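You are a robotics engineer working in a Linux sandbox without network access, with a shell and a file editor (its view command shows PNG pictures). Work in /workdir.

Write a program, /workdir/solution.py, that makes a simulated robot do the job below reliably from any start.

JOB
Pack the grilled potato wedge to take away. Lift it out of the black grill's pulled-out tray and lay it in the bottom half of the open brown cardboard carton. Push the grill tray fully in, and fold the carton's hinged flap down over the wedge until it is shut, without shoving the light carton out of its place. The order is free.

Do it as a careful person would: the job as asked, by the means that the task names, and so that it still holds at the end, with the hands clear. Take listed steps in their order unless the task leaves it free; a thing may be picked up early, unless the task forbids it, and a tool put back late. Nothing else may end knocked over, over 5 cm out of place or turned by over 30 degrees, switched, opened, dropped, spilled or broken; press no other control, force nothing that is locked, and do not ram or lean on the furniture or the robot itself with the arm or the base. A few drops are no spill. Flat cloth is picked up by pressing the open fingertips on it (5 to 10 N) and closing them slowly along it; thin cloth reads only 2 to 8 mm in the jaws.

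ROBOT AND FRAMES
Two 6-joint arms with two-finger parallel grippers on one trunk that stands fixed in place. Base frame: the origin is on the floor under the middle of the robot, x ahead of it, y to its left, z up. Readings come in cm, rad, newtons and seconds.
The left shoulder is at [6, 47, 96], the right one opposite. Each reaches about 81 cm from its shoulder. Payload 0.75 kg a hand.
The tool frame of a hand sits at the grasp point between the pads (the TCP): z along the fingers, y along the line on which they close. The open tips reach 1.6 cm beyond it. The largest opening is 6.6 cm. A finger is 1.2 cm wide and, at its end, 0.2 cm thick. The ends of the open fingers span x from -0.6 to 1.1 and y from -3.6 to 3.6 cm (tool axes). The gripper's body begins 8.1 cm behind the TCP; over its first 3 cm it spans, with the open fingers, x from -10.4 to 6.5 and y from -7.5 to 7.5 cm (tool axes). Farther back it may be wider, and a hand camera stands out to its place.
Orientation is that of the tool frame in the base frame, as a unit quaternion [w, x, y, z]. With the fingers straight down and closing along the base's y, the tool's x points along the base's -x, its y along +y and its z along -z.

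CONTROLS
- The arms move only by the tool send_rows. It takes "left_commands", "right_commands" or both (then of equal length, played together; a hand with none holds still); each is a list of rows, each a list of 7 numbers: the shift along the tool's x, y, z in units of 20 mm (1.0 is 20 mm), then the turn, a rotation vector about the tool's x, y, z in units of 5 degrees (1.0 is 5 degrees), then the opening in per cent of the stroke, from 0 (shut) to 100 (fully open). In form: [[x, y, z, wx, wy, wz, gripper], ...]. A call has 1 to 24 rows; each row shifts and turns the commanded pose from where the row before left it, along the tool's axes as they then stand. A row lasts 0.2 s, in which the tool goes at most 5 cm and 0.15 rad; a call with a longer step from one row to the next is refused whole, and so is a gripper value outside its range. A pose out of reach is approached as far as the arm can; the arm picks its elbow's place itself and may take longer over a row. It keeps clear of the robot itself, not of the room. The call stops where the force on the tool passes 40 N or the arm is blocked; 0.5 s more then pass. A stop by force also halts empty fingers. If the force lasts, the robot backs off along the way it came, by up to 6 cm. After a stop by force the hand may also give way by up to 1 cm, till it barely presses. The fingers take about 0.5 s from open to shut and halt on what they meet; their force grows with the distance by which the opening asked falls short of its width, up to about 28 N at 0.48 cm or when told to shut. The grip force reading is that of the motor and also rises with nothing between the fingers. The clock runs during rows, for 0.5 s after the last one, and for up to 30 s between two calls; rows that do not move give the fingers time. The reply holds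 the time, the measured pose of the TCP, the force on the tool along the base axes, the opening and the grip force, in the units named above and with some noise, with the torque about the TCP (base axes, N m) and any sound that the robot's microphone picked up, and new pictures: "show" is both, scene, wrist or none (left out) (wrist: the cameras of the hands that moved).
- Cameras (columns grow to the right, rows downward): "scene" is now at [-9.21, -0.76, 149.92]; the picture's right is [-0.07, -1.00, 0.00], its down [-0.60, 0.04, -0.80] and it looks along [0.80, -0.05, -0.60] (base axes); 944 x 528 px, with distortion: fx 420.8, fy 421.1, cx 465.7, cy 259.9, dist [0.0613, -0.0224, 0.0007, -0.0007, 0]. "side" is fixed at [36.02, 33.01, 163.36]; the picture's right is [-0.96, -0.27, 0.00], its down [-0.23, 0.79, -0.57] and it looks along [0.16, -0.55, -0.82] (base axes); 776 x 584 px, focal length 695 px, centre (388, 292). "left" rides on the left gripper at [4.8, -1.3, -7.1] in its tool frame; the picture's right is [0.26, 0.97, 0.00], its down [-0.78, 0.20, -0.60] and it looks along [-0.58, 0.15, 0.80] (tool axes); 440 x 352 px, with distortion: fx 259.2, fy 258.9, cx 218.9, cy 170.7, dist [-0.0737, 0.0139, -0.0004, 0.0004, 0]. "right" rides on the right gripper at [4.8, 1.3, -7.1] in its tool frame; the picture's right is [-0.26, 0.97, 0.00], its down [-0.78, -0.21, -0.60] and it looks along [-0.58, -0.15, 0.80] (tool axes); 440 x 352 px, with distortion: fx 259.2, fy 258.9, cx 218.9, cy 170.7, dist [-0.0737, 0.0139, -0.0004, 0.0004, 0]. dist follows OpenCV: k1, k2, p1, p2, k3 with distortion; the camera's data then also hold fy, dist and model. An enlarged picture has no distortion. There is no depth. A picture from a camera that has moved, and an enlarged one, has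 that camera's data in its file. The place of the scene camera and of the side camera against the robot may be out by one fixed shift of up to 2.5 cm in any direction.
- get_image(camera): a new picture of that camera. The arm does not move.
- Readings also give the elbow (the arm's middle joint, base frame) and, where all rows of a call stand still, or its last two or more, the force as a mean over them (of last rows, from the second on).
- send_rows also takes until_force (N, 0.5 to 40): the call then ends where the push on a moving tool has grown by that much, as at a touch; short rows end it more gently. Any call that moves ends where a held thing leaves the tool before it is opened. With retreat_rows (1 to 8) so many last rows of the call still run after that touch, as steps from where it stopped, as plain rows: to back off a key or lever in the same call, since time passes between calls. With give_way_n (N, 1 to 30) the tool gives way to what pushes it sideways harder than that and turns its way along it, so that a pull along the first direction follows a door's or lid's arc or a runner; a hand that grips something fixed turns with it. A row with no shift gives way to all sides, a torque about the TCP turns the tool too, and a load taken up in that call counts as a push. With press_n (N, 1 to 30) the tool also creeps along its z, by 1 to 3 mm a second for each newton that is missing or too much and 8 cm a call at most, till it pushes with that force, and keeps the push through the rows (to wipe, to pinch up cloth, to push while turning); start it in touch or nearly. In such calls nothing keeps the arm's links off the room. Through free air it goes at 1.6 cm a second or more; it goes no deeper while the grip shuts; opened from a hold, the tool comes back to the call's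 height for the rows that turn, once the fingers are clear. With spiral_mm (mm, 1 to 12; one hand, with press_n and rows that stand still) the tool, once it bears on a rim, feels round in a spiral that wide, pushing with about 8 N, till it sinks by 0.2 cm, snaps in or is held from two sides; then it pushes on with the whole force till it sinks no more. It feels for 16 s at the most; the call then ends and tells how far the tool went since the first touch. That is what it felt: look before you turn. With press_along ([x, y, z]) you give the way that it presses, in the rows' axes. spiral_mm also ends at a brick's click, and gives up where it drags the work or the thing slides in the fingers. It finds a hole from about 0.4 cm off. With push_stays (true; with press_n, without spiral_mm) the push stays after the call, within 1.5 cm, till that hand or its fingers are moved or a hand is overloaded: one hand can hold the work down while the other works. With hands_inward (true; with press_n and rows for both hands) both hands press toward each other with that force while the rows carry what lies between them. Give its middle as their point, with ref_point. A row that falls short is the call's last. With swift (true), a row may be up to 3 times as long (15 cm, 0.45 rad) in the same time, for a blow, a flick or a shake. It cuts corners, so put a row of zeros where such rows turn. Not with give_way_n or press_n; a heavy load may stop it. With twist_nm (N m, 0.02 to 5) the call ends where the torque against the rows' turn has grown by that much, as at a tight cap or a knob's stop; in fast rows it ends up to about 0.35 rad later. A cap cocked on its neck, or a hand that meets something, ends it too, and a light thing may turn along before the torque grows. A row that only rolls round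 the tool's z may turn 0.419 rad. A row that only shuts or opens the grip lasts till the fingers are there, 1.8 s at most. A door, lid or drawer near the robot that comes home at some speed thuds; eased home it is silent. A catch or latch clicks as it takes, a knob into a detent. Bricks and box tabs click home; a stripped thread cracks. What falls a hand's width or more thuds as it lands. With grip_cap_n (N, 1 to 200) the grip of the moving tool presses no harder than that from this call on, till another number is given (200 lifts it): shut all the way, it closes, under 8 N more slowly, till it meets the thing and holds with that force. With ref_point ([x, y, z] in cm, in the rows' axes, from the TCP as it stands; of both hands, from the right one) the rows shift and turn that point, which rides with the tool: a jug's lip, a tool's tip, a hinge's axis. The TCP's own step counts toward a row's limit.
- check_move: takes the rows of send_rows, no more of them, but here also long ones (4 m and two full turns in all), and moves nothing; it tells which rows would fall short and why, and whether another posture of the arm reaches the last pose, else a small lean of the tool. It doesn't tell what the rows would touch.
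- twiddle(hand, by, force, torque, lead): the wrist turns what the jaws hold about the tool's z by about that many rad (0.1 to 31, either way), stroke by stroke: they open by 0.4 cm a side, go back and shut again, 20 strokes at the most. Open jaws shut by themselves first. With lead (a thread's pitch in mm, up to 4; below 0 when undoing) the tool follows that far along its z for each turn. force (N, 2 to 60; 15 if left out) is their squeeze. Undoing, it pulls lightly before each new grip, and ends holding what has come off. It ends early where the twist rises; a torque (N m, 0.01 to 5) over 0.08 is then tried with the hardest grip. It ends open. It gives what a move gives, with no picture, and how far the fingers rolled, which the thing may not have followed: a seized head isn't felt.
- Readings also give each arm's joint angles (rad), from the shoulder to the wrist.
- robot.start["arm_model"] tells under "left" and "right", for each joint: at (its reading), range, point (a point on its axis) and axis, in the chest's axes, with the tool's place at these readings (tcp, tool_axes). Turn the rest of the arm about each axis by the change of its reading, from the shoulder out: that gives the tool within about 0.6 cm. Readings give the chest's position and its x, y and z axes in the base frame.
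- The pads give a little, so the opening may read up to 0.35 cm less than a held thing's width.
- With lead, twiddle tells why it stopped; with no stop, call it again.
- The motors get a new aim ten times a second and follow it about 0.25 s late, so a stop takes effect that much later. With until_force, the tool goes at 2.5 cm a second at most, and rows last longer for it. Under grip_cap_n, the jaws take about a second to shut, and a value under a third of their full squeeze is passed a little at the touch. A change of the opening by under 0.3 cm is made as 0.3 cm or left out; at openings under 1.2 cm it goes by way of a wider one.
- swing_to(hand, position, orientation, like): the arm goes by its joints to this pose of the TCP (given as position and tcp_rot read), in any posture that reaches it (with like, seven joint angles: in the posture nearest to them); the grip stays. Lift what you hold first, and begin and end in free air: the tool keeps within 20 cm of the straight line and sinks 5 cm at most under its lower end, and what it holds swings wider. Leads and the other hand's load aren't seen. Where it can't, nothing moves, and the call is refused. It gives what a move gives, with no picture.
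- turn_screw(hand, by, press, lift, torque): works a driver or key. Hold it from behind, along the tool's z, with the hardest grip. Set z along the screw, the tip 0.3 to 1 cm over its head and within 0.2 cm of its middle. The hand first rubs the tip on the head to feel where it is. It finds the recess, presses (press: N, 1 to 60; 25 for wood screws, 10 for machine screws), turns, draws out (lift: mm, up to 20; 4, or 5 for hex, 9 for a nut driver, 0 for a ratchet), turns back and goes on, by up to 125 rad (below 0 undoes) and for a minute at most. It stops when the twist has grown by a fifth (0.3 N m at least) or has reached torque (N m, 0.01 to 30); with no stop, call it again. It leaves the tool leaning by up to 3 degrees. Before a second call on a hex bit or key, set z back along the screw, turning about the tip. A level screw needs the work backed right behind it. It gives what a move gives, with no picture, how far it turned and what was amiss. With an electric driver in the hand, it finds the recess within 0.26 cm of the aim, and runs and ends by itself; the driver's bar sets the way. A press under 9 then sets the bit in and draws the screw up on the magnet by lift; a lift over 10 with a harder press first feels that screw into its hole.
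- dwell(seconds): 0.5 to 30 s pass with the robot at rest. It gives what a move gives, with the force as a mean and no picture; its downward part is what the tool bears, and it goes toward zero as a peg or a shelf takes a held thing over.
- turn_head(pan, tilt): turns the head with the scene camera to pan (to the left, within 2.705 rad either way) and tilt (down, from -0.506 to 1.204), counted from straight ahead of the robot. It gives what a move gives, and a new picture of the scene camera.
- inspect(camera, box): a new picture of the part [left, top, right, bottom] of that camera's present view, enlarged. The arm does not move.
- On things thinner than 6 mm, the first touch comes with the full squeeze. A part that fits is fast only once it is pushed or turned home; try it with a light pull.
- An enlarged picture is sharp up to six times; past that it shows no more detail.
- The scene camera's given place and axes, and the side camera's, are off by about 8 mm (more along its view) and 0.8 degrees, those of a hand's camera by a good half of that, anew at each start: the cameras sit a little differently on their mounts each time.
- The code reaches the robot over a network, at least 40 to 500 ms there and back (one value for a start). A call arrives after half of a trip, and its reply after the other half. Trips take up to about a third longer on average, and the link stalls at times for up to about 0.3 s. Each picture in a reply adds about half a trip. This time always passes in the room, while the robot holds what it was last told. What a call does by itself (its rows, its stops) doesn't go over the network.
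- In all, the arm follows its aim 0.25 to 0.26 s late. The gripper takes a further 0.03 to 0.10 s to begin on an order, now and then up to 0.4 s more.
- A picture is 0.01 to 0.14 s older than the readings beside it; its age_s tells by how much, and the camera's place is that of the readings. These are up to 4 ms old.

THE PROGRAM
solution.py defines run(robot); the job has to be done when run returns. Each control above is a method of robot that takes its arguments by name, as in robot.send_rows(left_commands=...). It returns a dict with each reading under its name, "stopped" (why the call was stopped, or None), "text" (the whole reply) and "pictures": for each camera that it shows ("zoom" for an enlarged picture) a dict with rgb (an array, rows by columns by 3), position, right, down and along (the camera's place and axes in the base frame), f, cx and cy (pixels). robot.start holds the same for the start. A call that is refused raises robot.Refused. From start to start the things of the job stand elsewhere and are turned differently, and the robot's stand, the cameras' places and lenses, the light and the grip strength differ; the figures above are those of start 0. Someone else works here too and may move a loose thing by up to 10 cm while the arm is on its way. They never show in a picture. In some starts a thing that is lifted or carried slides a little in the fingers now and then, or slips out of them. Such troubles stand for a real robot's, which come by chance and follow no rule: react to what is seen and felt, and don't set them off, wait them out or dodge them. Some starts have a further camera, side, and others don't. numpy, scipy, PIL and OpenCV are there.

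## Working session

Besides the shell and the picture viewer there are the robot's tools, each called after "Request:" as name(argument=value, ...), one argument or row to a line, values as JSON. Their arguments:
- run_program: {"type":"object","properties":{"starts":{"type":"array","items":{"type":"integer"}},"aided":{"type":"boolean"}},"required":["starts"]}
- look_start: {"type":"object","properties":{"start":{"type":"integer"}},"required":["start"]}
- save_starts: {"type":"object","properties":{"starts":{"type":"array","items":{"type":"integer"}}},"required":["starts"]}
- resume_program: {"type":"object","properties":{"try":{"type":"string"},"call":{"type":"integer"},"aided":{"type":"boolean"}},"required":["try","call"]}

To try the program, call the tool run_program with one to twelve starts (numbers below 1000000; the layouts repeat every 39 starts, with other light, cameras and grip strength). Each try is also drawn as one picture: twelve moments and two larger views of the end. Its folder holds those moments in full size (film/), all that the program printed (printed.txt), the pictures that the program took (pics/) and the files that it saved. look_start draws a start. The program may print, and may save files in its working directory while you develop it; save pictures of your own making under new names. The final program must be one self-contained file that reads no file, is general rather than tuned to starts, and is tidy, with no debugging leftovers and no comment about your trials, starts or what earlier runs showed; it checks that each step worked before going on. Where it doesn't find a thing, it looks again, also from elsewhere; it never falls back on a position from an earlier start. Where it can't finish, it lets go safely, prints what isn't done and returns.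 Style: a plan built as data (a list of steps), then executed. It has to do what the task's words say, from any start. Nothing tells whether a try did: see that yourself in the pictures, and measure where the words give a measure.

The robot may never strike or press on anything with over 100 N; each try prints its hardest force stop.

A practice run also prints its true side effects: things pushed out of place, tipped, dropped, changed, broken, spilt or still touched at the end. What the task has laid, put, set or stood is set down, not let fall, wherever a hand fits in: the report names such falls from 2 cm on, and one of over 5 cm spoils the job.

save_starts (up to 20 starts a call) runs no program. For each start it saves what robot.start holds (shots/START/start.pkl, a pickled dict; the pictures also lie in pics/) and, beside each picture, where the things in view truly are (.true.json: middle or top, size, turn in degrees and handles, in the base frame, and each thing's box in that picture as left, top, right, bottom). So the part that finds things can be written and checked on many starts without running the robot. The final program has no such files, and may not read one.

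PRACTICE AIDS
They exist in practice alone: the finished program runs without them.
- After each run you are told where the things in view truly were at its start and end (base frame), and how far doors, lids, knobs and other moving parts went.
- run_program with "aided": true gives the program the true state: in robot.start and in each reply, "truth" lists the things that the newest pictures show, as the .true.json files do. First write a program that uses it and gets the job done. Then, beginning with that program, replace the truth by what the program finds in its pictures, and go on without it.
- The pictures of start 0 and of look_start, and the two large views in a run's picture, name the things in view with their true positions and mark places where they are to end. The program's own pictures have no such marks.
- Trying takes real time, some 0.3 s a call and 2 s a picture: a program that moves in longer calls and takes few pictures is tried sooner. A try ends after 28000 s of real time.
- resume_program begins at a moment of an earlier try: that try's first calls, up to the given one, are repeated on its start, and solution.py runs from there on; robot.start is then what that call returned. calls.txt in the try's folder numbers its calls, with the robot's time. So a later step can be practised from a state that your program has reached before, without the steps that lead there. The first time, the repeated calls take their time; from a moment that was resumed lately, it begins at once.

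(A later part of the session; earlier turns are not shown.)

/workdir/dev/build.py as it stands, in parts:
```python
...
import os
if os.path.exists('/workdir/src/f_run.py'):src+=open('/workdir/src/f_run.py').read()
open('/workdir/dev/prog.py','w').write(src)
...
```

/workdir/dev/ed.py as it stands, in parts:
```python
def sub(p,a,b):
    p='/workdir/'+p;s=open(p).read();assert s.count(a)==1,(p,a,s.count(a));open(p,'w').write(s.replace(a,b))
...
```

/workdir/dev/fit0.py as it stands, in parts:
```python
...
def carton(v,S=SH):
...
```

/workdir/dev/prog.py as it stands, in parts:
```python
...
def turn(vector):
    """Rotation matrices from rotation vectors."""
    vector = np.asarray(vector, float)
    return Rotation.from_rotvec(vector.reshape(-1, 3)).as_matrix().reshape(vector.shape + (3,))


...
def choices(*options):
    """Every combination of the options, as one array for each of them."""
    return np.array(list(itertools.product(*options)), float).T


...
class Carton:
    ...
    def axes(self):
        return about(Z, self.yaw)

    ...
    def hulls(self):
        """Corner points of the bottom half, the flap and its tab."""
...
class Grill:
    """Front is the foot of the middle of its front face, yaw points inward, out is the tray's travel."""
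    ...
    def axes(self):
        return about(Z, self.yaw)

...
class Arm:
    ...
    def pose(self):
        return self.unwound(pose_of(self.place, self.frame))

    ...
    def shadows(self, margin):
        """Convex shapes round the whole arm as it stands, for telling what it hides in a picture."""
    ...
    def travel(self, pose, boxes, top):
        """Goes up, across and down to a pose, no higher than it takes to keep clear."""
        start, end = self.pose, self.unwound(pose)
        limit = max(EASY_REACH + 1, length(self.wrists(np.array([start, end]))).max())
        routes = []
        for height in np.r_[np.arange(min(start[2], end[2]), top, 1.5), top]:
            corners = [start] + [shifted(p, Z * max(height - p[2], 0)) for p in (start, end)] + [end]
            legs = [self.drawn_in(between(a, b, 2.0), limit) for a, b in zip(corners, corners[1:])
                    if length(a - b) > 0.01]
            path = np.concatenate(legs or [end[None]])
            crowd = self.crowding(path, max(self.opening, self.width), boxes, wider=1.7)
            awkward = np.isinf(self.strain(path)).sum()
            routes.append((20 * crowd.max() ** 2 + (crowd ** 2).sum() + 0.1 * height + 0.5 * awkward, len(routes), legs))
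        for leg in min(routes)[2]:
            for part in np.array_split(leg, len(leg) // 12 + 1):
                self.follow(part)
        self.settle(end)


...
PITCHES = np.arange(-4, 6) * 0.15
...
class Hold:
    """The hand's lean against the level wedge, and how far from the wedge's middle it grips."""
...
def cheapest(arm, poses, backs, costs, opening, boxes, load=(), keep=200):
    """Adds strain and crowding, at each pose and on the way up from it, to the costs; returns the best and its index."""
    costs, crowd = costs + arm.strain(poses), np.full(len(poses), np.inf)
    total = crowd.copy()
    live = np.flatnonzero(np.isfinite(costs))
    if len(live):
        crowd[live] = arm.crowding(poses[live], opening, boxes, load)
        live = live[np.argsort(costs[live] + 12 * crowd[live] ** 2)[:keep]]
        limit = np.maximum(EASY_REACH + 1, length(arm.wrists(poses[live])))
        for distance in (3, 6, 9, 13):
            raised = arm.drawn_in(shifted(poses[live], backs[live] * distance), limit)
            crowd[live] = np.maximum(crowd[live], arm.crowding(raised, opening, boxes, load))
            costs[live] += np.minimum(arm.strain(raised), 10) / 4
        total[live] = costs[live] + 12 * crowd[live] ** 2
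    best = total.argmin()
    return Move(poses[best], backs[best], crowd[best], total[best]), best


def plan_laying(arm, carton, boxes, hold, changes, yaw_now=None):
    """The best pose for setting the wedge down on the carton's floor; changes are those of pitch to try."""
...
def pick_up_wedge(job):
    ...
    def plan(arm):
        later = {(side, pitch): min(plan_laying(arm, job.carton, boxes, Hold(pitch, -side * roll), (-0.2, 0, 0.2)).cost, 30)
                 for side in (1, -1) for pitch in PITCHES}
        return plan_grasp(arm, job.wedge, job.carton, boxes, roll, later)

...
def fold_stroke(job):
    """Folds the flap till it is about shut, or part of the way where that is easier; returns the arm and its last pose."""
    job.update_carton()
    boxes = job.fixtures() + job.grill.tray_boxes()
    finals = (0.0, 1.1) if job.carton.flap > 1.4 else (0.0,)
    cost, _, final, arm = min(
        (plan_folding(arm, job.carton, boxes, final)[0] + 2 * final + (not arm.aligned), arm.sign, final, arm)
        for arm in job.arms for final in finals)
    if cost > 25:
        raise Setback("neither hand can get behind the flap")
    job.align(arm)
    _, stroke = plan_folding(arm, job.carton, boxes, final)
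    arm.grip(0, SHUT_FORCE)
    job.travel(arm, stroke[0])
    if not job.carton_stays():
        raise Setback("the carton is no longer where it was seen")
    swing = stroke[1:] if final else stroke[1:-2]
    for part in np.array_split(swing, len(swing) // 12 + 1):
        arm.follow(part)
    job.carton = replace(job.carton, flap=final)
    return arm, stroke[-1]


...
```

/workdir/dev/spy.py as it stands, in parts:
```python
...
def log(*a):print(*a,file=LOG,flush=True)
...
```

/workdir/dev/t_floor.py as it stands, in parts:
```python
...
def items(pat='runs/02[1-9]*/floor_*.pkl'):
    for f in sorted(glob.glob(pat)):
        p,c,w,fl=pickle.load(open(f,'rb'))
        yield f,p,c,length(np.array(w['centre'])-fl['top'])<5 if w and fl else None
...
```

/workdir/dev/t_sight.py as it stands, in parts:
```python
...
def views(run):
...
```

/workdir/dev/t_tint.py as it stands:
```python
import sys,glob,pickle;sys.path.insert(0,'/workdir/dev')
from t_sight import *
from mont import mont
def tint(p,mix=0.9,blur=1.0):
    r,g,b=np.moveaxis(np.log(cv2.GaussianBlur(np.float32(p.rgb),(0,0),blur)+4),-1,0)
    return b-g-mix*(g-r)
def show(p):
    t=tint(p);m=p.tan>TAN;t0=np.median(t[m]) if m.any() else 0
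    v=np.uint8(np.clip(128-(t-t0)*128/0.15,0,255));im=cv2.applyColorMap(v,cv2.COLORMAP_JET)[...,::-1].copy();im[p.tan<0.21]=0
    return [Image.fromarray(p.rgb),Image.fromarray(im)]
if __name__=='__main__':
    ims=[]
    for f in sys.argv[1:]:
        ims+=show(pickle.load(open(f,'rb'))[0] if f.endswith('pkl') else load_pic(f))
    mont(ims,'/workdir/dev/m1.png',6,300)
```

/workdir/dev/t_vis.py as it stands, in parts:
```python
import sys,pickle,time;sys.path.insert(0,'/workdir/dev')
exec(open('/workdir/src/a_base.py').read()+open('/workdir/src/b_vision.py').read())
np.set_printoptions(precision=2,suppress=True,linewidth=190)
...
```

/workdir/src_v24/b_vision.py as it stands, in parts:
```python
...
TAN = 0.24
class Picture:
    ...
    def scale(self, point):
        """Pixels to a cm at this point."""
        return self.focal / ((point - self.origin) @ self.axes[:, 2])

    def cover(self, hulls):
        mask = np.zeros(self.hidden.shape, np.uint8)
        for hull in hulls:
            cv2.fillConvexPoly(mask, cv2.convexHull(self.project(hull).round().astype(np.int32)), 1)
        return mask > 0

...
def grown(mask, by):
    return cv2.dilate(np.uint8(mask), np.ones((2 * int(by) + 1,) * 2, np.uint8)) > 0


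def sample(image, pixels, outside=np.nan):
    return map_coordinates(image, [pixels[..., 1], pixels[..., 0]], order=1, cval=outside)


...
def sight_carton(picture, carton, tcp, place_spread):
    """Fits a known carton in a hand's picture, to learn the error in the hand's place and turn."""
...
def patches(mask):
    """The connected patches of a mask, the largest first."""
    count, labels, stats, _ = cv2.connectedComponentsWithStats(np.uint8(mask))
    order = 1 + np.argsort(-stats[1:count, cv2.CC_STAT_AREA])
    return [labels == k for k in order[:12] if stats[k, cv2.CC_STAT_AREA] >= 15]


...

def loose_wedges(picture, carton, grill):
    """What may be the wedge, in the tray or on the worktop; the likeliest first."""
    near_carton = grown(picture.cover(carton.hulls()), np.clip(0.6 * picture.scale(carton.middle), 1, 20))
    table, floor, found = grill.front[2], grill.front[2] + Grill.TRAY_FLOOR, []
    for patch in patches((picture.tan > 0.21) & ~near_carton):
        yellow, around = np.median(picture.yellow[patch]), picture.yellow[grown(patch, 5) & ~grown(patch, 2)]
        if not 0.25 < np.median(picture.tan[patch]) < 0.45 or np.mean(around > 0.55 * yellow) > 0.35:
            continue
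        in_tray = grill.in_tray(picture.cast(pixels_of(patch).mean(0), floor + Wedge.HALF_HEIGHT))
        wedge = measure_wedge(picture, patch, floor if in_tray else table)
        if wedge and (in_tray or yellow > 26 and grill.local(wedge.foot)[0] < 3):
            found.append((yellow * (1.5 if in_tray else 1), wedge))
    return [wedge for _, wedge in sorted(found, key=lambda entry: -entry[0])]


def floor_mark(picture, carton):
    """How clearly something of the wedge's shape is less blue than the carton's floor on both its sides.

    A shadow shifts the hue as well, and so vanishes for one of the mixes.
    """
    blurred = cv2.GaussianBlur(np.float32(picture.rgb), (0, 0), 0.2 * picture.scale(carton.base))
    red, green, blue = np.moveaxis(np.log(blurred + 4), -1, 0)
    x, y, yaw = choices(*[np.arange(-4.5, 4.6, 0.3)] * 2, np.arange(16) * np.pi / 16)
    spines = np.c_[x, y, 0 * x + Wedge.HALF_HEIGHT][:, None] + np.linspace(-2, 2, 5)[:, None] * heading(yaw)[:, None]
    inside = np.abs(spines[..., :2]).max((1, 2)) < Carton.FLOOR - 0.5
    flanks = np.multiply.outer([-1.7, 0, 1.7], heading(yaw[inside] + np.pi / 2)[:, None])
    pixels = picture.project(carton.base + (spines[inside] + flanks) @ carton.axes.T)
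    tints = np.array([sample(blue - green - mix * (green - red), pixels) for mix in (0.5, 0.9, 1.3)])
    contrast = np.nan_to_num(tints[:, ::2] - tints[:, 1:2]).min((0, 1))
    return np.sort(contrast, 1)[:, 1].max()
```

```bash
cd /workdir && ls runs/028_start14/pics/*.png | xargs -n1 basename | tr '\n' ' '; echo; grep -n -E "PRINT|loose_wedges|INJECT" runs/028_start14/log.txt | cut -c1-220 | head -70; cat dev/mont.py; cat dev/t_tan.py
```

```text
000_left.png 000_right.png 000_scene.png 000_side.png 003_right.png 007_left.png 008_scene.png 009_zoom.png 010_scene.png 011_zoom.png 016_zoom.png 017_right.png 018_zoom.png 019_right.png 021_zoom.png 022_zoom.png 028_right.png 034_right.png 038_right.png 055_right.png 056_zoom.png 057_zoom.png 064_right.png 070_right.png 074_right.png 091_zoom.png 099_zoom.png 100_right.png 101_zoom.png 102_zoom.png 103_zoom.png 108_right.png 110_right.png 147_right.png 149_zoom.png 150_zoom.png 151_zoom.png 157_right.png 159_right.png 162_right.png 163_zoom.png 164_right.png 166_zoom.png 167_zoom.png 168_zoom.png 171_right.png 174_right.png 177_right.png 182_right.png 183_zoom.png 184_right.png 185_zoom.png 186_zoom.png 187_zoom.png 189_right.png 193_right.png 197_right.png 201_right.png 206_right.png 208_zoom.png 209_right.png 210_zoom.png 211_zoom.png 213_zoom.png 216_right.png 218_right.png 221_right.png 226_right.png 227_zoom.png 228_right.png 229_zoom.png 230_zoom.png 231_zoom.png 233_right.png 235_right.png 237_right.png 241_right.png 242_zoom.png 243_right.png 245_zoom.png 246_zoom.png 247_zoom.png 249_right.png 252_right.png 254_right.png 259_right.png 260_zoom.png 261_right.png 262_zoom.png 263_zoom.png 264_zoom.png 266_right.png 268_right.png 270_right.png 275_right.png 276_zoom.png 277_right.png 278_zoom.png 279_zoom.png 280_zoom.png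 282_right.png 284_right.png 286_right.png 291_right.png 292_zoom.png 293_right.png 294_zoom.png 295_zoom.png 296_zoom.png 298_right.png 300_right.png 302_right.png 306_right.png 307_zoom.png 308_right.png 309_zoom.png 310_zoom.png 311_zoom.png 313_right.png 315_right.png 317_right.png 321_right.png 322_zoom.png 323_right.png 324_zoom.png 325_zoom.png 326_zoom.png 328_right.png 330_right.png 332_right.png 337_right.png 338_zoom.png 339_right.png 340_zoom.png 341_zoom.png 342_zoom.png 344_right.png 346_right.png 348_right.png 352_right.png 353_zoom.png 354_right.png 355_zoom.png 356_zoom.png 357_zoom.png 359_right.png 361_right.png 363_right.png 367_right.png 368_zoom.png 369_right.png 370_zoom.png 371_zoom.png 372_zoom.png 374_right.png 376_right.png 378_right.png 381_right.png 382_zoom.png 383_right.png 384_zoom.png 385_zoom.png 387_zoom.png 389_right.png 391_right.png 393_right.png 396_right.png 401_right.png 
130:INJECT drop2
136:PRINT lay the wedge in the carton: injected drop
221:PRINT find the wedge and make room round it: the wedge lies otherwise than it first seemed
265:PRINT lift the wedge out: the wedge is no longer where it was seen
315:PRINT lift the wedge out: the wedge lies otherwise than it first seemed
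357:PRINT lift the wedge out: the wedge is no longer where it was seen
398:PRINT lift the wedge out: the wedge is no longer where it was seen
438:PRINT lift the wedge out: the wedge is no longer where it was seen
480:PRINT lift the wedge out: the wedge lies otherwise than it first seemed
519:PRINT lift the wedge out: the wedge is no longer where it was seen
557:PRINT lift the wedge out: the wedge is no longer where it was seen
598:PRINT lift the wedge out: the wedge is no longer where it was seen
637:PRINT lift the wedge out: the wedge is no longer where it was seen
678:PRINT lift the wedge out: the wedge lies otherwise than it first seemed
716:PRINT lift the wedge out: the wedge is no longer where it was seen
754:PRINT lift the wedge out: the wedge is no longer where it was seen
801:PRINT lift the wedge out: the wedge is no longer where it was seen
808:PRINT Not done: lift the wedge out; lay the wedge in the carton; push the tray in; fold the flap shut; take the hands clear
import sys
from PIL import Image, ImageDraw
def mont(files,out,cols,w,labels=None):
    ims=[Image.open(f).convert('RGB') if isinstance(f,str) else f for f in files]
    h=int(w*ims[0].height/ims[0].width)
    rows=(len(ims)+cols-1)//cols
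    M=Image.new('RGB',(cols*w,rows*h))
    for i,im in enumerate(ims):
        im=im.resize((w,h),Image.LANCZOS)
        ImageDraw.Draw(im).text((3,3),labels[i] if labels else str(files[i])[-40:],fill=(255,255,0))
        M.paste(im,((i%cols)*w,(i//cols)*h))
    M.save(out)
if __name__=='__main__':
    mont(sys.argv[4:],sys.argv[1],int(sys.argv[2]),int(sys.argv[3]))
import sys,glob,pickle;sys.path.insert(0,'/workdir/dev')
from t_sight import *
from t_tint import show
from mont import mont
ims=[]
for f in sys.argv[1:]:
    p=load_pic(f);ims+=show(p)
    ims.append(Image.fromarray(cv2.applyColorMap(np.uint8(np.clip(p.tan/0.5,0,1)*255),cv2.COLORMAP_JET)[...,::-1].copy()))
mont(ims,'/workdir/dev/m1.png',6,300)
```

```bash
cd /workdir && P=runs/028_start14/pics; python3 dev/t_tan.py $P/147_right.png $P/162_right.png $P/182_right.png $P/206_right.png $P/226_right.png $P/241_right.png $P/150_zoom.png $P/259_right.png; sed -n 180,270p runs/028_start14/log.txt | cut -c1-200
```

```text
  #110 161.7 r n1 [ 44.76 -35.48  82.71] F [-15.  -4.   3.] w 0.0 0.1    tray.now=0.98
  #111 162.6 r n1 [ 44.94 -35.46  82.72] F [-14.  -4.   3.] w 0.0 0.1    tray.now=0.77
  #112 163.5 r n1 [ 45.09 -35.5   82.76] F [-15.  -2.   2.] w 0.0 0.0    tray.now=0.63
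  #113 164.4 r n1 [ 45.32 -35.47  82.78] F [-15.  -4.   2.] w 0.0 0.1    tray.now=0.42
  #114 165.3 r n1 [ 45.52 -35.48  82.77] F [-16.  -4.   2.] w 0.0 0.0    tray.now=0.22
  #115 166.2 r n1 [ 45.75 -35.45  82.76] F [-15.  -4.   2.] w 0.0 0.1    tray.now=0.0
  #116 167.4 r n1 [ 45.74 -35.44  82.71] F [-17.  -2.   4.] w 0.0 0.1  
  #117 168.4 r n1 [ 45.73 -35.41  82.69] F [ 6.  1. -0.] w 0.0 0.2  
> feel 3.03 [0.1s]
  #118 169.5 r n2 [ 43.96 -35.36  83.5 ] F [13.  4. -6.] w 0.0 0.1  
  #119 170.6 r n2 [ 42.68 -35.72  84.72] F [14.  4. -6.] w 0.0 0.0  
  #120 173.3 r n10 [ 38.49 -45.27 100.96] F [ 1.  3. -9.] w 0.0 0.1  
  #121 175.8 r n9 [ 34.76 -54.19 115.88] F [ 3.  1. -7.] w 0.0 0.0  
  #122 176.8 r n1 [ 34.85 -54.09 116.07] F [-4. -1. -6.] w 0.0 0.1  
  #123 177.7 r n1 [ 34.92 -54.07 116.18] F [-3.  1. -8.] w 0.0 0.0  
  #124 inspect
  #125 inspect
> wedge_in None [0.0s]
> wedge_in Wedge([30.46 -8.95 79.36], 0.83, 5.51) [0.0s]
> wedge_in Wedge([30.47 -8.94 79.36], 0.83, 5.64) [0.0s]
  #126 inspect
> carton_stays True [0.3s]
> plan_view [32.51 -3.18 94.4   0.97  0.    0.  ] [0.0s]
  #127 181.9 r n10 [ 34.25 -35.97 109.12] F [-7. -5. -9.] w 0.0 0.0  
  #128 184.4 r n9 [ 33.86 -19.85 101.84] F [ -8. -11.  -6.] w 0.0 0.0  
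  #129 186.9 r n9 [33.63 -4.19 94.79] F [-12. -19.  -5.] w 0.0 0.1  
  #130 188.4 r n2 [33.5  -3.98 94.8 ] F [-11. -17.  -5.] w 6.59 0.0  
  #131 189.3 r n1 [33.5  -3.97 94.8 ] F [-11. -16.  -4.] w 6.59 0.1  
> floor_mark 0.008 [0.1s]
> plan_view [31.   -4.33 99.03  0.97  0.    0.  ] [0.0s]
  #132 190.8 r n3 [32.2  -5.08 99.55] F [ 0. -2. -9.] w 6.59 0.2  
  #133 191.7 r n1 [32.15 -5.08 99.65] F [-0. -1. -9.] w 6.59 0.0  
> floor_mark 0.008 [0.1s]
> plan_grasp (Move([29.69 -9.19 81.46  0.43  0.63  0.06], [-0.51 -0.24  0.83], 0.106, 6.24), Hold(0.60, -0.21, -0.70)) [0.2s]
> plan_grasp (Move([29.29 -9.71 81.36 -2.31  0.05 -0.25], [0.1  0.11 0.99], 0.31, 9.48), Hold(0.150, 0.21, 0.70)) [0.2s]
> plan_catch (Move([29.44 -9.71 81.43  0.43  0.47  0.02], [-0.39 -0.18  0.9 ], 0.000, 2.98), Hold(0.44, -0.180, -1.50)) [1.3s]
  #134 194.6 r n2 [32.15 -5.02 99.79] F [ 2.  2. -6.] w 6.59 0.0  
  #135 197.0 r n8 [ 26.57 -12.83  91.63] F [ 6. 15. -2.] w 6.59 0.0  
  #136 197.9 r n1 [ 26.56 -12.91  91.59] F [ 5. 14. -1.] w 6.59 0.1  
> seen_again Wedge([31.97 -9.11 79.36], 0.26, 7.77) [0.0s]
! approach Setback('the wedge lies otherwise than it first seemed')
PRINT find the wedge and make room round it: the wedge lies otherwise than it first seemed
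== make_room
  #137 inspect
> carton_stays True [0.3s]
  #138 199.5 r n1 [ 26.54 -12.92  91.59] F [ 5. 12. -3.] w 6.59 0.1  
  #139 inspect
  #140 inspect
> wedge_in None [0.0s]
> wedge_in None [0.0s]
> wedge_in None [0.0s]
  #141 inspect
> carton_stays True [0.2s]
> plan_view [32.54 -3.18 94.36  0.97  0.    0.  ] [0.0s]
  #142 203.2 r n8 [33.72 -4.23 95.27] F [-12. -18.  -4.] w 6.59 0.0  
  #143 204.1 r n1 [33.81 -4.07 95.07] F [-12. -20.  -6.] w 6.59 0.0  
  #144 205.0 r n1 [33.81 -4.05 95.07] F [-12. -19.  -5.] w 6.59 0.1  
> floor_mark 0.007 [0.1s]
> plan_view [31.03 -4.32 98.99  0.97  0.    0.  ] [0.0s]
  #145 206.6 r n3 [32.14 -5.2  99.34] F [-0. -1. -8.] w 6.59 0.0  
  #146 207.6 r n1 [32.1  -5.17 99.71] F [-0.  1. -8.] w 6.59 0.1  
  #147 208.5 r n1 [32.12 -5.17 99.82] F [ 3.  8. -4.] w 6.59 0.0  
> floor_mark 0.006 [0.1s]
> plan_view [ 25.17 -12.6  100.01   0.97   0.     0.  ] [0.0s]
  #148 210.7 r n6 [ 26.16 -13.43 100.62] F [ 8. 14.  4.] w 6.59 0.1  
  #149 211.6 r n1 [ 26.12 -13.5  100.58] F [10. 15.  4.] w 6.59 0.1  
> wedge_in Wedge([30.73 -9.02 79.36], 0.77, 6.38) [0.0s]
> plan_grasp (Move([29.7  -9.31 81.4   0.37  0.78  0.07], [-0.64 -0.24  0.73], 0.018, 6.22), Hold(0.75, -0.21, -0.70)) [0.2s]
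> plan_grasp (Move([29.71 -9.34 81.21 -2.78  0.5  -0.04], [-0.41 -0.16  0.9 ], 0.34, 8.48), Hold(-0.45, 0.21, 0.70)) [0.1s]
> plan_grasp (Move([29.7  -9.31 81.4   0.37  0.78  0.07], [-0.64 -0.24  0.73], 0.018, 6.22), Hold(0.75, -0.21, -0.70)) [0.1s]
> plan_grasp (Move([29.71 -9.34 81.21 -2.78  0.5  -0.04], [-0.41 -0.16  0.9 ], 0.34, 8.48), Hold(-0.45, 0.21, 0.70)) [0.1s]
    make_room None carton Carton([36.01 -0.9  79.26], 2.60, 1.93) grill Grill([ 47.66 -34.22  79.36], 0.065, 0.000)
== has_room
> plan_grasp (Move([29.7  -9.31 81.4   0.37  0.78  0.07], [-0.64 -0.24  0.73], 0.018, 6.22), Hold(0.75, -0.21, -0.70)) [0.2s]
> plan_grasp (Move([29.71 -9.34 81.21 -2.78  0.5  -0.04], [-0.41 -0.16  0.9 ], 0.34, 8.48), Hold(-0.45, 0.21, 0.70)) [0.2s]
    has_room True carton Carton([36.01 -0.9  79.26], 2.60, 1.93) grill Grill([ 47.66 -34.22  79.36], 0.065, 0.000)
== pick_up_wedge
> plan_grasp (Move([30.09 -9.06 81.52  0.57  0.52  0.02], [-0.37 -0.23  0.9 ], 0.24, 7.80), Hold(0.45, -0.26, -0.70)) [0.1s]
> plan_grasp (Move([29.75 -9.46 81.52  0.37  0.51 -0.08], [-0.41 -0.16  0.9 ], 0.27, 8.60), Hold(0.45, -0.26, -1.30)) [0.1s]
  #150 221.7 r n2 [ 25.99 -13.53 100.61] F [ 7.  7. -0.] w 6.59 0.0  
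  #151 223.8 r n7 [ 27.45 -12.93  92.14] F [1. 3. 6.] w 6.59 0.0  
  #152 224.9 r n1 [ 27.4 -12.8  91.8] F [1. 0. 6.] w 6.59 0.0  
  #153 225.8 r n1 [ 27.38 -12.83  91.75] F [1. 0. 5.] w 6.59 0.0  
! seen_again Setback('the wedge is no longer where it was seen')
! approach Setback('the wedge is no longer where it was seen')
PRINT lift the wedge out: the wedge is no longer where it was seen
== make_room
  #154 inspect
> carton_stays True [0.2s]
  #155 227.3 r n1 [ 27.36 -12.84  91.72] F [1. 0. 4.] w 6.59 0.0  
  #156 inspect
```

View /workdir/dev/m1.png

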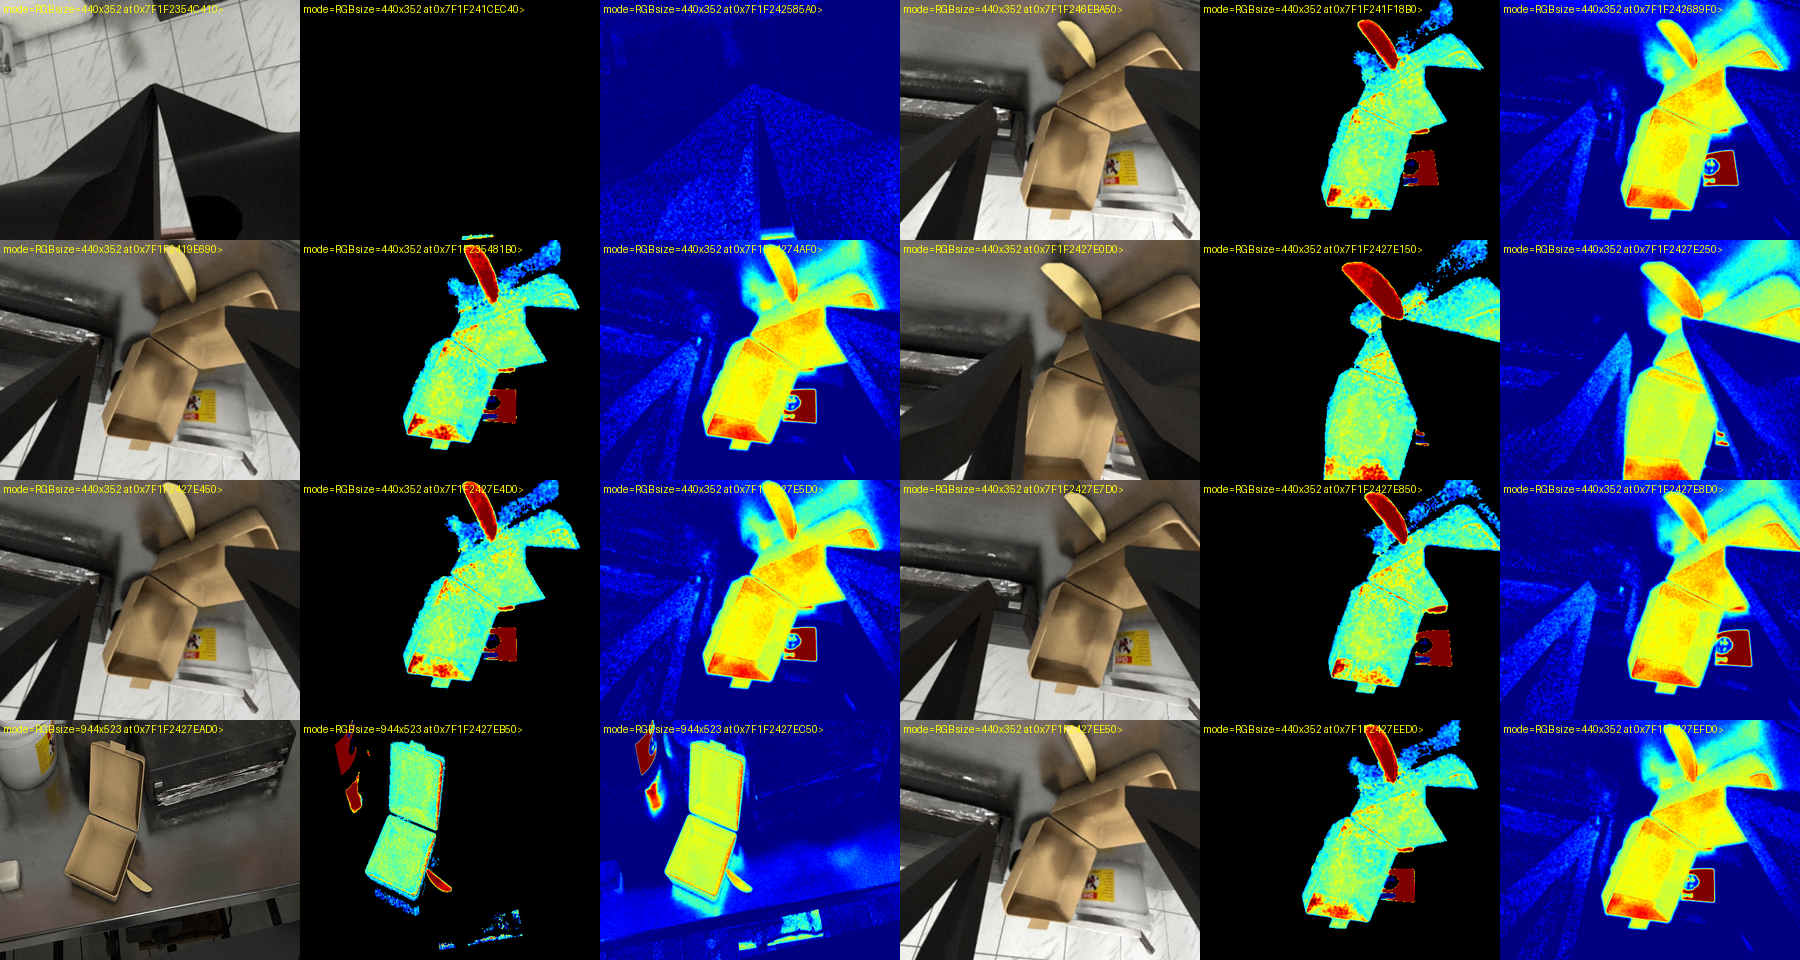

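```bash
cd /workdir && cp -r src src_v28 && cat dev/ed.py && python3 - <<'E'
import sys;sys.path.insert(0,'dev')
from ed import *
p='src/b_vision.py'
sub(p,'''def loose_wedges(picture, carton, grill):
    """What may be the wedge, in the tray or on the worktop; the likeliest first."""
    near_carton = grown(picture.cover(carton.hulls()), np.clip(0.6 * picture.scale(carton.middle), 1, 20))
    table, floor, found = grill.front[2], grill.front[2] + Grill.TRAY_FLOOR, []
    for patch in patches((picture.tan > 0.21) & ~near_carton):
''','''def blueness(picture, blur, mix):
    """A measure of hue that is lower for the wedge than for card; mix allows for the hue of shadows."""
    blurred = cv2.GaussianBlur(np.float32(picture.rgb), (0, 0), blur)
    red, green, blue = np.moveaxis(np.log(blurred + 4), -1, 0)
    return blue - green - mix * (green - red)


def wedge_coloured(picture, carton, grill):
    """The tan pixels apart from the carton and, outside the tray, from its reflection in the worktop."""
    outline, hue = picture.cover(carton.hulls()), blueness(picture, 1.5, 0.9)
    card = hue[outline & (picture.tan > TAN)]
    mirrored = hue > (np.median(card) - 0.02 if len(card) > 500 else np.inf)
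    tray = choices((-grill.out - Grill.TRAY_LIP, 0), (-Grill.TRAY_HALF, Grill.TRAY_HALF), (0, Grill.TRAY_RIM)).T
    mirrored &= ~picture.cover([grill.front + tray @ grill.axes.T])
    return (picture.tan > 0.21) & ~mirrored & ~grown(outline, np.clip(0.6 * picture.scale(carton.middle), 1, 20))


def loose_wedges(picture, carton, grill):
    """What may be the wedge, in the tray or on the worktop; the likeliest first."""
    table, floor, found = grill.front[2], grill.front[2] + Grill.TRAY_FLOOR, []
    for patch in patches(wedge_coloured(picture, carton, grill)):
''')
sub(p,'''    """How clearly something of the wedge's shape is less blue than the carton's floor on both its sides.

    A shadow shifts the hue as well, and so vanishes for one of the mixes.
    """
    blurred = cv2.GaussianBlur(np.float32(picture.rgb), (0, 0), 0.2 * picture.scale(carton.base))
    red, green, blue = np.moveaxis(np.log(blurred + 4), -1, 0)
''','''    """How clearly something of the wedge's shape is less blue than the carton's floor on both its sides.

    A shadow shifts the hue as well, and so vanishes for one of the mixes.
    """
''')
sub(p,'''    tints = np.array([sample(blue - green - mix * (green - red), pixels) for mix in (0.5, 0.9, 1.3)])
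''','''    blur = 0.2 * picture.scale(carton.base)
    tints = np.array([sample(blueness(picture, blur, mix), pixels) for mix in (0.5, 0.9, 1.3)])
''')
E
python3 dev/build.py x2.py
cat > dev/t_refl.py <<'E'
import sys;sys.path.insert(0,'/workdir/dev')
from t_sight import *
true,w,vs=views('/workdir/runs/028_start14')
g=Grill(np.array([47.66,-34.22,80.]),0.065,0.)
for f,p,tcp,F in vs:
    n=int(f[-13:-10])
    if not 150<n<265:continue
    fit=sight_carton(p,true,tcp,2.5)
    err=true.base-fit.carton.base;R=turn(fit.twist)
    p.origin=tcp+err+R@(p.origin-tcp);p.axes=R@p.axes
    print(n,'%.2f %.2f'%(fit.matched,fit.overlap),[(x.foot,round(x.yaw,2),round(x.seen,1)) for x in loose_wedges(p,true,g)])
E
python3 dev/t_refl.py; grep -n "wedge" runs/028_start14/log.txt | grep -i -E "middle|wedge\.[a-z]+=" | tail -3 | cut -c1-300
```

```text
def sub(p,a,b):
    p='/workdir/'+p;s=open(p).read();assert s.count(a)==1,(p,a,s.count(a));open(p,'w').write(s.replace(a,b))
def part(p,a,b):
    s=open('/workdir/'+p).read();return s[s.index(a):s.index(b)]
157 0.50 0.94 []
159 0.57 0.93 []
162 0.54 0.88 [(array([ 31.8 , -10.34,  80.  ]), np.float64(0.87), np.float64(5.6))]
164 0.50 0.88 [(array([ 31.81, -10.32,  80.  ]), np.float64(0.87), np.float64(5.6))]
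171 0.53 0.94 []
174 0.57 0.93 []
177 0.46 0.89 [(array([ 31.91, -10.21,  80.  ]), np.float64(0.82), np.float64(6.1))]
182 0.51 0.88 [(array([ 31.82, -10.31,  80.  ]), np.float64(0.87), np.float64(5.6))]
184 0.52 0.87 [(array([ 31.82, -10.34,  80.  ]), np.float64(0.87), np.float64(5.6))]
189 0.51 0.94 []
193 0.56 0.93 []
197 0.47 0.89 [(array([ 31.96, -10.23,  80.  ]), np.float64(0.83), np.float64(6.0))]
201 0.52 0.88 [(array([ 31.91, -10.33,  80.  ]), np.float64(0.86), np.float64(5.7))]
206 0.22 0.70 [(array([ 31.05, -10.11,  80.  ]), np.float64(0.74), np.float64(5.6))]
209 0.41 0.84 []
216 0.52 0.94 []
218 0.57 0.93 []
221 0.48 0.89 [(array([ 31.85, -10.31,  80.  ]), np.float64(0.84), np.float64(5.9))]
226 0.54 0.89 [(array([ 31.81, -10.31,  80.  ]), np.float64(0.87), np.float64(5.7))]
228 0.53 0.89 [(array([ 31.82, -10.33,  80.  ]), np.float64(0.87), np.float64(5.7))]
233 0.52 0.93 []
235 0.58 0.93 []
237 0.50 0.89 [(array([ 31.91, -10.26,  80.  ]), np.float64(0.83), np.float64(6.1))]
241 0.48 0.88 [(array([ 31.89, -10.32,  80.  ]), np.float64(0.87), np.float64(5.7))]
243 0.49 0.88 [(array([ 31.9 , -10.33,  80.  ]), np.float64(0.87), np.float64(5.7))]
249 0.53 0.94 []
252 0.57 0.93 []
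254 0.49 0.89 [(array([ 31.89, -10.26,  80.  ]), np.float64(0.84), np.float64(6.0))]
259 0.56 0.88 [(array([ 31.82, -10.32,  80.  ]), np.float64(0.87), np.float64(5.6))]
261 0.55 0.87 [(array([ 31.81, -10.31,  80.  ]), np.float64(0.88), np.float64(5.6))]
132:  #76 111.4 r n3 [ 41.48 -27.86  88.62] F [-1. -1. -9.] w 1.37 6.9   wedge.centre=[41.6, -28.1, 87.6]
133:  #77 114.1 r n10 [ 32.17 -10.15  88.81] F [ -8. -14.  -1.] w 1.37 6.0   wedge.centre=[32.4, -10.1, 87.9]
134:  #78 115.4 r n2 [ 32.23 -10.03  88.83] F [ -6. -11.   1.] w 4.0 0.2   wedge.centre=[31.7, -9.5, 80.6] floor.top=[37.0, -1.6, 80.2] floor.yaw=-120.0 x lid.now=110.5
```

```bash
cd /workdir && python3 - <<'E'
import sys;sys.path.insert(0,'dev')
from ed import *
sub('src/c_arm.py','''            routes.append((20 * crowd.max() ** 2 + (crowd ** 2).sum() + 0.1 * height + 0.5 * awkward, len(routes), legs))
''','''            cost = 20 * crowd.max() ** 2 + (crowd ** 2).sum() + 0.1 * height + 0.5 * awkward
            routes.append((cost, len(routes), legs))
''')
sub('src/d_plan.py','''    """Adds strain and crowding, at each pose and on the way up from it, to the costs; returns the best and its index."""''',
'''    """The best move and its index, once strain and crowding at each pose and above it are added to the costs."""''')
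sub('src/f_run.py','''        later = {(side, pitch): min(plan_laying(arm, job.carton, boxes, Hold(pitch, -side * roll), (-0.2, 0, 0.2)).cost, 30)
                 for side in (1, -1) for pitch in PITCHES}
''','''        holds = {(side, pitch): Hold(pitch, -side * roll) for side in (1, -1) for pitch in PITCHES}
        later = {key: min(plan_laying(arm, job.carton, boxes, hold, (-0.2, 0, 0.2)).cost, 30)
                 for key, hold in holds.items()}
''')
sub('src/f_run.py','''    """Folds the flap till it is about shut, or part of the way where that is easier; returns the arm and its last pose."""''',
'''    """Folds the flap till about shut, or part of the way where that is easier; returns the arm and its last pose."""''')
E
echo '{"14":["drop2"],"6":["giveup"],"10":["drop2"],"16":["drop2"]}' > dev/cfg.json
python3 dev/build.py x2.py; awk 'length>120{print FILENAME": "FNR": "length}' dev/prog.py; python3 -m pyflakes dev/prog.py 2>&1 | head; python3 - <<'E'
import ast,re
s=open('/workdir/dev/prog.py').read()
t=ast.parse(s)
names=set()
for n in ast.walk(t):
    if isinstance(n,(ast.FunctionDef,ast.ClassDef)):names.add(n.name)
    if isinstance(n,ast.Name) and isinstance(n.ctx,ast.Store):names.add(n.id)
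    if isinstance(n,ast.Attribute) and isinstance(n.ctx,ast.Store):names.add(n.attr)
    if isinstance(n,ast.arg):names.add(n.arg)
    if isinstance(n,ast.alias):names.add(n.asname or n.name)
print([n for n in names if len(re.findall(r'\b'+n+r'\b',s))<2])
E
```

```text
python3.13: No module named pyflakes
[]
```

Request:
run_program(
  starts=[14,6,10,16],
  aided=true,
)

```text
start 14: the program ran to its end; ended at 652 s after 462 calls; force stops 0; side effects: none; picture: runs/029_start14/film.png
truly, at the start (base frame, cm): potato wedge middle [47.7, -21.6, 82.7], turned 15.0 degrees; burger box top [36.8, -2.1, 80.2], turned -118.0 degrees; grill tray middle [40.2, -35.2, 82.2], slid to 17.0 (shut 0.0, open 19.0); burger box lid middle [46.7, -7.4, 89.0], turned to 110.2 degrees (shut 0.0, open 165.0); burger box middle [36.8, -2.1, 81.8], turned -118.0 degrees; white cheese piece middle [38.0, 20.0, 81.5], turned -90.0 degrees; party grill middle [61.5, -34.0, 84.6], turned -86.0 degrees; pail lid middle [65.8, 13.4, 95.9], turned -90.0 degrees; waffle iron lid middle [63.2, -3.5, 86.5], turned to -0.0 degrees (shut 0.0, open 84.0); waffle iron middle [62.8, -3.5, 83.0], turned -90.0 degrees; olive tongs arm middle [64.7, 18.5, 88.8], turned to -0.0 degrees (shut 0.0, open 7.0)
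truly, at the end (base frame, cm): potato wedge middle [37.3, -1.3, 81.0], turned -14.0 degrees; burger box top [37.0, -1.6, 80.2], turned -120.0 degrees; grill tray middle [57.2, -34.1, 82.2], slid to 0.0 (shut 0.0, open 19.0); burger box lid middle [36.9, -1.6, 86.2], turned to -0.0 degrees (shut 0.0, open 165.0); mince toast middle [43.0, 77.0, 97.8], turned -20.0 degrees; glass plate middle [43.0, 77.0, 96.7], turned -90.0 degrees; white cheese piece middle [38.0, 20.0, 81.5], turned -90.0 degrees; capers jar middle [54.8, 77.0, 136.4], turned 10.0 degrees; baking tray middle [53.5, 77.5, 96.2], turned 0.0 degrees; party grill middle [61.5, -34.0, 84.6], turned -86.0 degrees
truly, parts that move: grill tray slides from 0 (shut) to 190 (open) mm: 170 at the start, -0 to 170 on the way, 0 at the end; burger box lid turns from 0 (shut) to 165 (open) degrees: 110.2 at the start, -0 to 110.5 on the way, -0 at the end; waffle iron lid turns from 0 (shut) to 84 (open) degrees: -0 at the start, -0 to -0 on the way, -0 at the end; olive tongs arm turns from 0 (shut) to 7 (open) degrees: -0 at the start, -0 to -0 on the way, -0 at the end; grill switch turns from -26 (shut) to 26 (open) degrees: -26 at the start, -26 to -26 on the way, -26 at the end
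14 {'drop2'}
lay wedge in carton: injected drop
lift wedge out: right arm was stopped: stopped in row 9 (right hand): held thi
lay wedge in carton: right arm was stopped: stopped in row 5 (right hand): the
lay wedge in carton: right arm was stopped: stopped in row 3 (right hand): the
lift wedge out: right arm was stopped: stopped in row 8 (right hand): held thi
lift wedge out: right arm was stopped: stopped in row 8 (right hand): held thi
Done: wedge is in carton, tray is in and flap is shut.

start 6: the program ran to its end; ended at 183 s after 129 calls; force stops 0; side effects: none; picture: runs/029_start6/film.png
truly, at the start (base frame, cm): potato wedge middle [38.4, -37.8, 82.7], turned -61.0 degrees; burger box top [34.0, -3.9, 80.2], turned -179.0 degrees; grill tray middle [40.2, -35.2, 82.2], slid to 17.0 (shut 0.0, open 19.0); burger box lid middle [34.2, -15.2, 89.0], turned to 110.2 degrees (shut 0.0, open 165.0); mince toast middle [43.0, 77.0, 97.8], turned -20.0 degrees; glass plate middle [43.0, 77.0, 96.7], turned -90.0 degrees; party grill middle [61.5, -34.0, 84.6], turned -86.0 degrees; baking tray middle [53.5, 77.5, 96.2], turned 0.0 degrees; white cheese piece middle [38.0, 20.0, 81.5], turned -90.0 degrees
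truly, at the end (base frame, cm): potato wedge middle [34.4, -4.2, 81.1], turned -31.0 degrees; burger box top [34.2, -3.8, 80.2], turned -179.0 degrees; grill tray middle [57.2, -34.0, 82.2], slid to 0.0 (shut 0.0, open 19.0); burger box lid middle [34.2, -3.7, 86.2], turned to -0.0 degrees (shut 0.0, open 165.0); mince toast middle [43.0, 77.0, 97.8], turned -20.0 degrees; glass plate middle [43.0, 77.0, 96.7], turned -90.0 degrees; white cheese piece middle [38.0, 20.0, 81.5], turned -90.0 degrees; capers jar middle [54.8, 77.0, 136.4], turned 10.0 degrees; baking tray middle [53.5, 77.5, 96.2], turned 0.0 degrees; party grill middle [61.5, -34.0, 84.6], turned -86.0 degrees; grill switch middle [67.0, -54.7, 84.5], turned to -26.0 degrees (shut -26.0, open 26.0)
truly, parts that move: grill tray slides from 0 (shut) to 190 (open) mm: 170 at the start, -0 to 170.1 on the way, 0 at the end; burger box lid turns from 0 (shut) to 165 (open) degrees: 110.2 at the start, -0 to 110.7 on the way, -0 at the end; grill switch turns from -26 (shut) to 26 (open) degrees: -26 at the start, -26 to -26 on the way, -26 at the end; waffle iron lid turns from 0 (shut) to 84 (open) degrees: -0 at the start, -0 to -0 on the way, -0 at the end; olive tongs arm turns from 0 (shut) to 7 (open) degrees: -0 at the start, -0 to -0 on the way, -0 at the end
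6 {'giveup'}
Done: wedge is in carton, tray is in and flap is shut.

start 10: the program ran to its end; ended at 380 s after 310 calls; force stops 0; side effects: none; picture: runs/029_start10/film.png
truly, at the start (base frame, cm): potato wedge middle [37.8, -24.9, 82.7], turned 143.0 degrees; burger box top [28.1, -9.0, 80.2], turned 16.0 degrees; grill tray middle [35.2, -35.2, 82.2], slid to 17.0 (shut 0.0, open 19.0); burger box lid middle [25.0, 1.8, 89.0], turned to 110.2 degrees (shut 0.0, open 165.0); mince toast middle [38.0, 77.0, 97.8], turned -20.0 degrees; glass plate middle [38.0, 77.0, 96.7], turned -90.0 degrees; baking tray middle [48.5, 77.5, 96.2], turned 0.0 degrees; tongs middle [57.1, 77.9, 97.5], turned -20.0 degrees; white cheese piece middle [33.0, 20.0, 81.5], turned -90.0 degrees; olive tongs middle [61.6, 20.4, 90.7], turned -85.0 degrees; food box middle [57.8, 78.5, 98.9], turned 0.0 degrees; olive tongs arm middle [59.7, 18.5, 88.8], turned to -0.0 degrees (shut 0.0, open 7.0); tongs arm middle [59.1, 79.6, 97.4], turned to -0.0 degrees (shut 0.0, open 15.0); pail lid middle [60.8, 13.4, 95.9], turned -90.0 degrees; olives pail middle [61.0, 16.8, 87.5], turned -28.0 degrees; pail handle middle [27.4, 76.5, 75.2], turned to -0.0 degrees (shut 0.0, open 234.0)
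truly, at the end (base frame, cm): potato wedge middle [29.1, -10.5, 80.8], turned -168.0 degrees; burger box top [28.3, -9.0, 80.2], turned 17.0 degrees; grill tray middle [52.2, -34.0, 82.2], slid to 0.0 (shut 0.0, open 19.0); burger box lid middle [28.3, -9.1, 86.2], turned to -0.0 degrees (shut 0.0, open 165.0); mince toast middle [38.0, 77.0, 97.8], turned -20.0 degrees; glass plate middle [38.0, 77.0, 96.7], turned -90.0 degrees; baking tray middle [48.5, 77.5, 96.2], turned 0.0 degrees; white cheese piece middle [33.0, 20.0, 81.5], turned -90.0 degrees; party grill middle [56.5, -34.0, 84.6], turned -86.0 degrees; olive tongs middle [61.6, 20.4, 90.7], turned -85.0 degrees; tongs middle [57.1, 77.9, 97.5], turned -20.0 degrees; olive tongs arm middle [59.7, 18.5, 88.8], turned to -0.0 degrees (shut 0.0, open 7.0); pail lid middle [60.8, 13.4, 95.9], turned -90.0 degrees
truly, parts that move: grill tray slides from 0 (shut) to 190 (open) mm: 170 at the start, -0 to 170 on the way, 0 at the end; burger box lid turns from 0 (shut) to 165 (open) degrees: 110.2 at the start, -0 to 111.2 on the way, -0 at the end; olive tongs arm turns from 0 (shut) to 7 (open) degrees: -0 at the start, -0 to -0 on the way, -0 at the end; tongs arm turns from 0 (shut) to 15 (open) degrees: -0 at the start, -0 to -0 on the way, -0 at the end; pail handle turns from 0 (shut) to 234 (open) degrees: -0 at the start, -0 to -0 on the way, -0 at the end; waffle iron lid turns from 0 (shut) to 84 (open) degrees: -0 at the start, -0 to -0 on the way, -0 at the end
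10 {'drop2'}
lay wedge in carton: injected drop
find wedge and make room round it: wedge lies otherwise than it first seemed
find wedge and make room round it: its check failed
Done: wedge is in carton, tray is in and flap is shut.

start 16: the program ran to its end; ended at 211 s after 158 calls; force stops 0; side effects: none; picture: runs/029_start16/film.png
truly, at the start (base frame, cm): potato wedge middle [34.6, -33.6, 82.7], turned -111.0 degrees; burger box top [36.5, 6.9, 80.2], turned -26.0 degrees; grill tray middle [40.2, -35.2, 82.2], slid to 17.0 (shut 0.0, open 19.0); burger box lid middle [41.4, 17.1, 89.0], turned to 110.2 degrees (shut 0.0, open 165.0); burger box middle [36.5, 6.9, 81.8], turned -26.0 degrees; white cheese piece middle [38.0, 20.0, 81.5], turned -90.0 degrees; pail lid middle [65.8, 13.4, 95.9], turned -90.0 degrees; waffle iron lid middle [63.2, -3.5, 86.5], turned to -0.0 degrees (shut 0.0, open 84.0); olive tongs arm middle [64.7, 18.5, 88.8], turned to -0.0 degrees (shut 0.0, open 7.0)
truly, at the end (base frame, cm): potato wedge middle [36.4, 7.5, 81.1], turned -134.0 degrees; burger box top [36.6, 6.7, 80.2], turned -25.0 degrees; grill tray middle [57.2, -34.0, 82.2], slid to 0.0 (shut 0.0, open 19.0); burger box lid middle [36.6, 6.6, 86.2], turned to -0.0 degrees (shut 0.0, open 165.0); mince toast middle [43.0, 77.0, 97.8], turned -20.0 degrees; glass plate middle [43.0, 77.0, 96.7], turned -90.0 degrees; white cheese piece middle [38.0, 20.0, 81.5], turned -90.0 degrees; baking tray middle [53.5, 77.5, 96.2], turned 0.0 degrees; party grill middle [61.5, -34.0, 84.6], turned -86.0 degrees; grill switch middle [67.0, -54.7, 84.5], turned to -26.0 degrees (shut -26.0, open 26.0)
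truly, parts that move: grill tray slides from 0 (shut) to 190 (open) mm: 170 at the start, -0 to 170 on the way, 0 at the end; burger box lid turns from 0 (shut) to 165 (open) degrees: 110.2 at the start, -0 to 110.7 on the way, -0 at the end; waffle iron lid turns from 0 (shut) to 84 (open) degrees: -0 at the start, -0 to -0 on the way, -0 at the end; olive tongs arm turns from 0 (shut) to 7 (open) degrees: -0 at the start, -0 to -0 on the way, -0 at the end; grill switch turns from -26 (shut) to 26 (open) degrees: -26 at the start, -26 to -26 on the way, -26 at the end
16 {'drop2'}
lay wedge in carton: right arm was stopped: stopped in row 7 (right hand): the
Done: wedge is in carton, tray is in and flap is shut.
```

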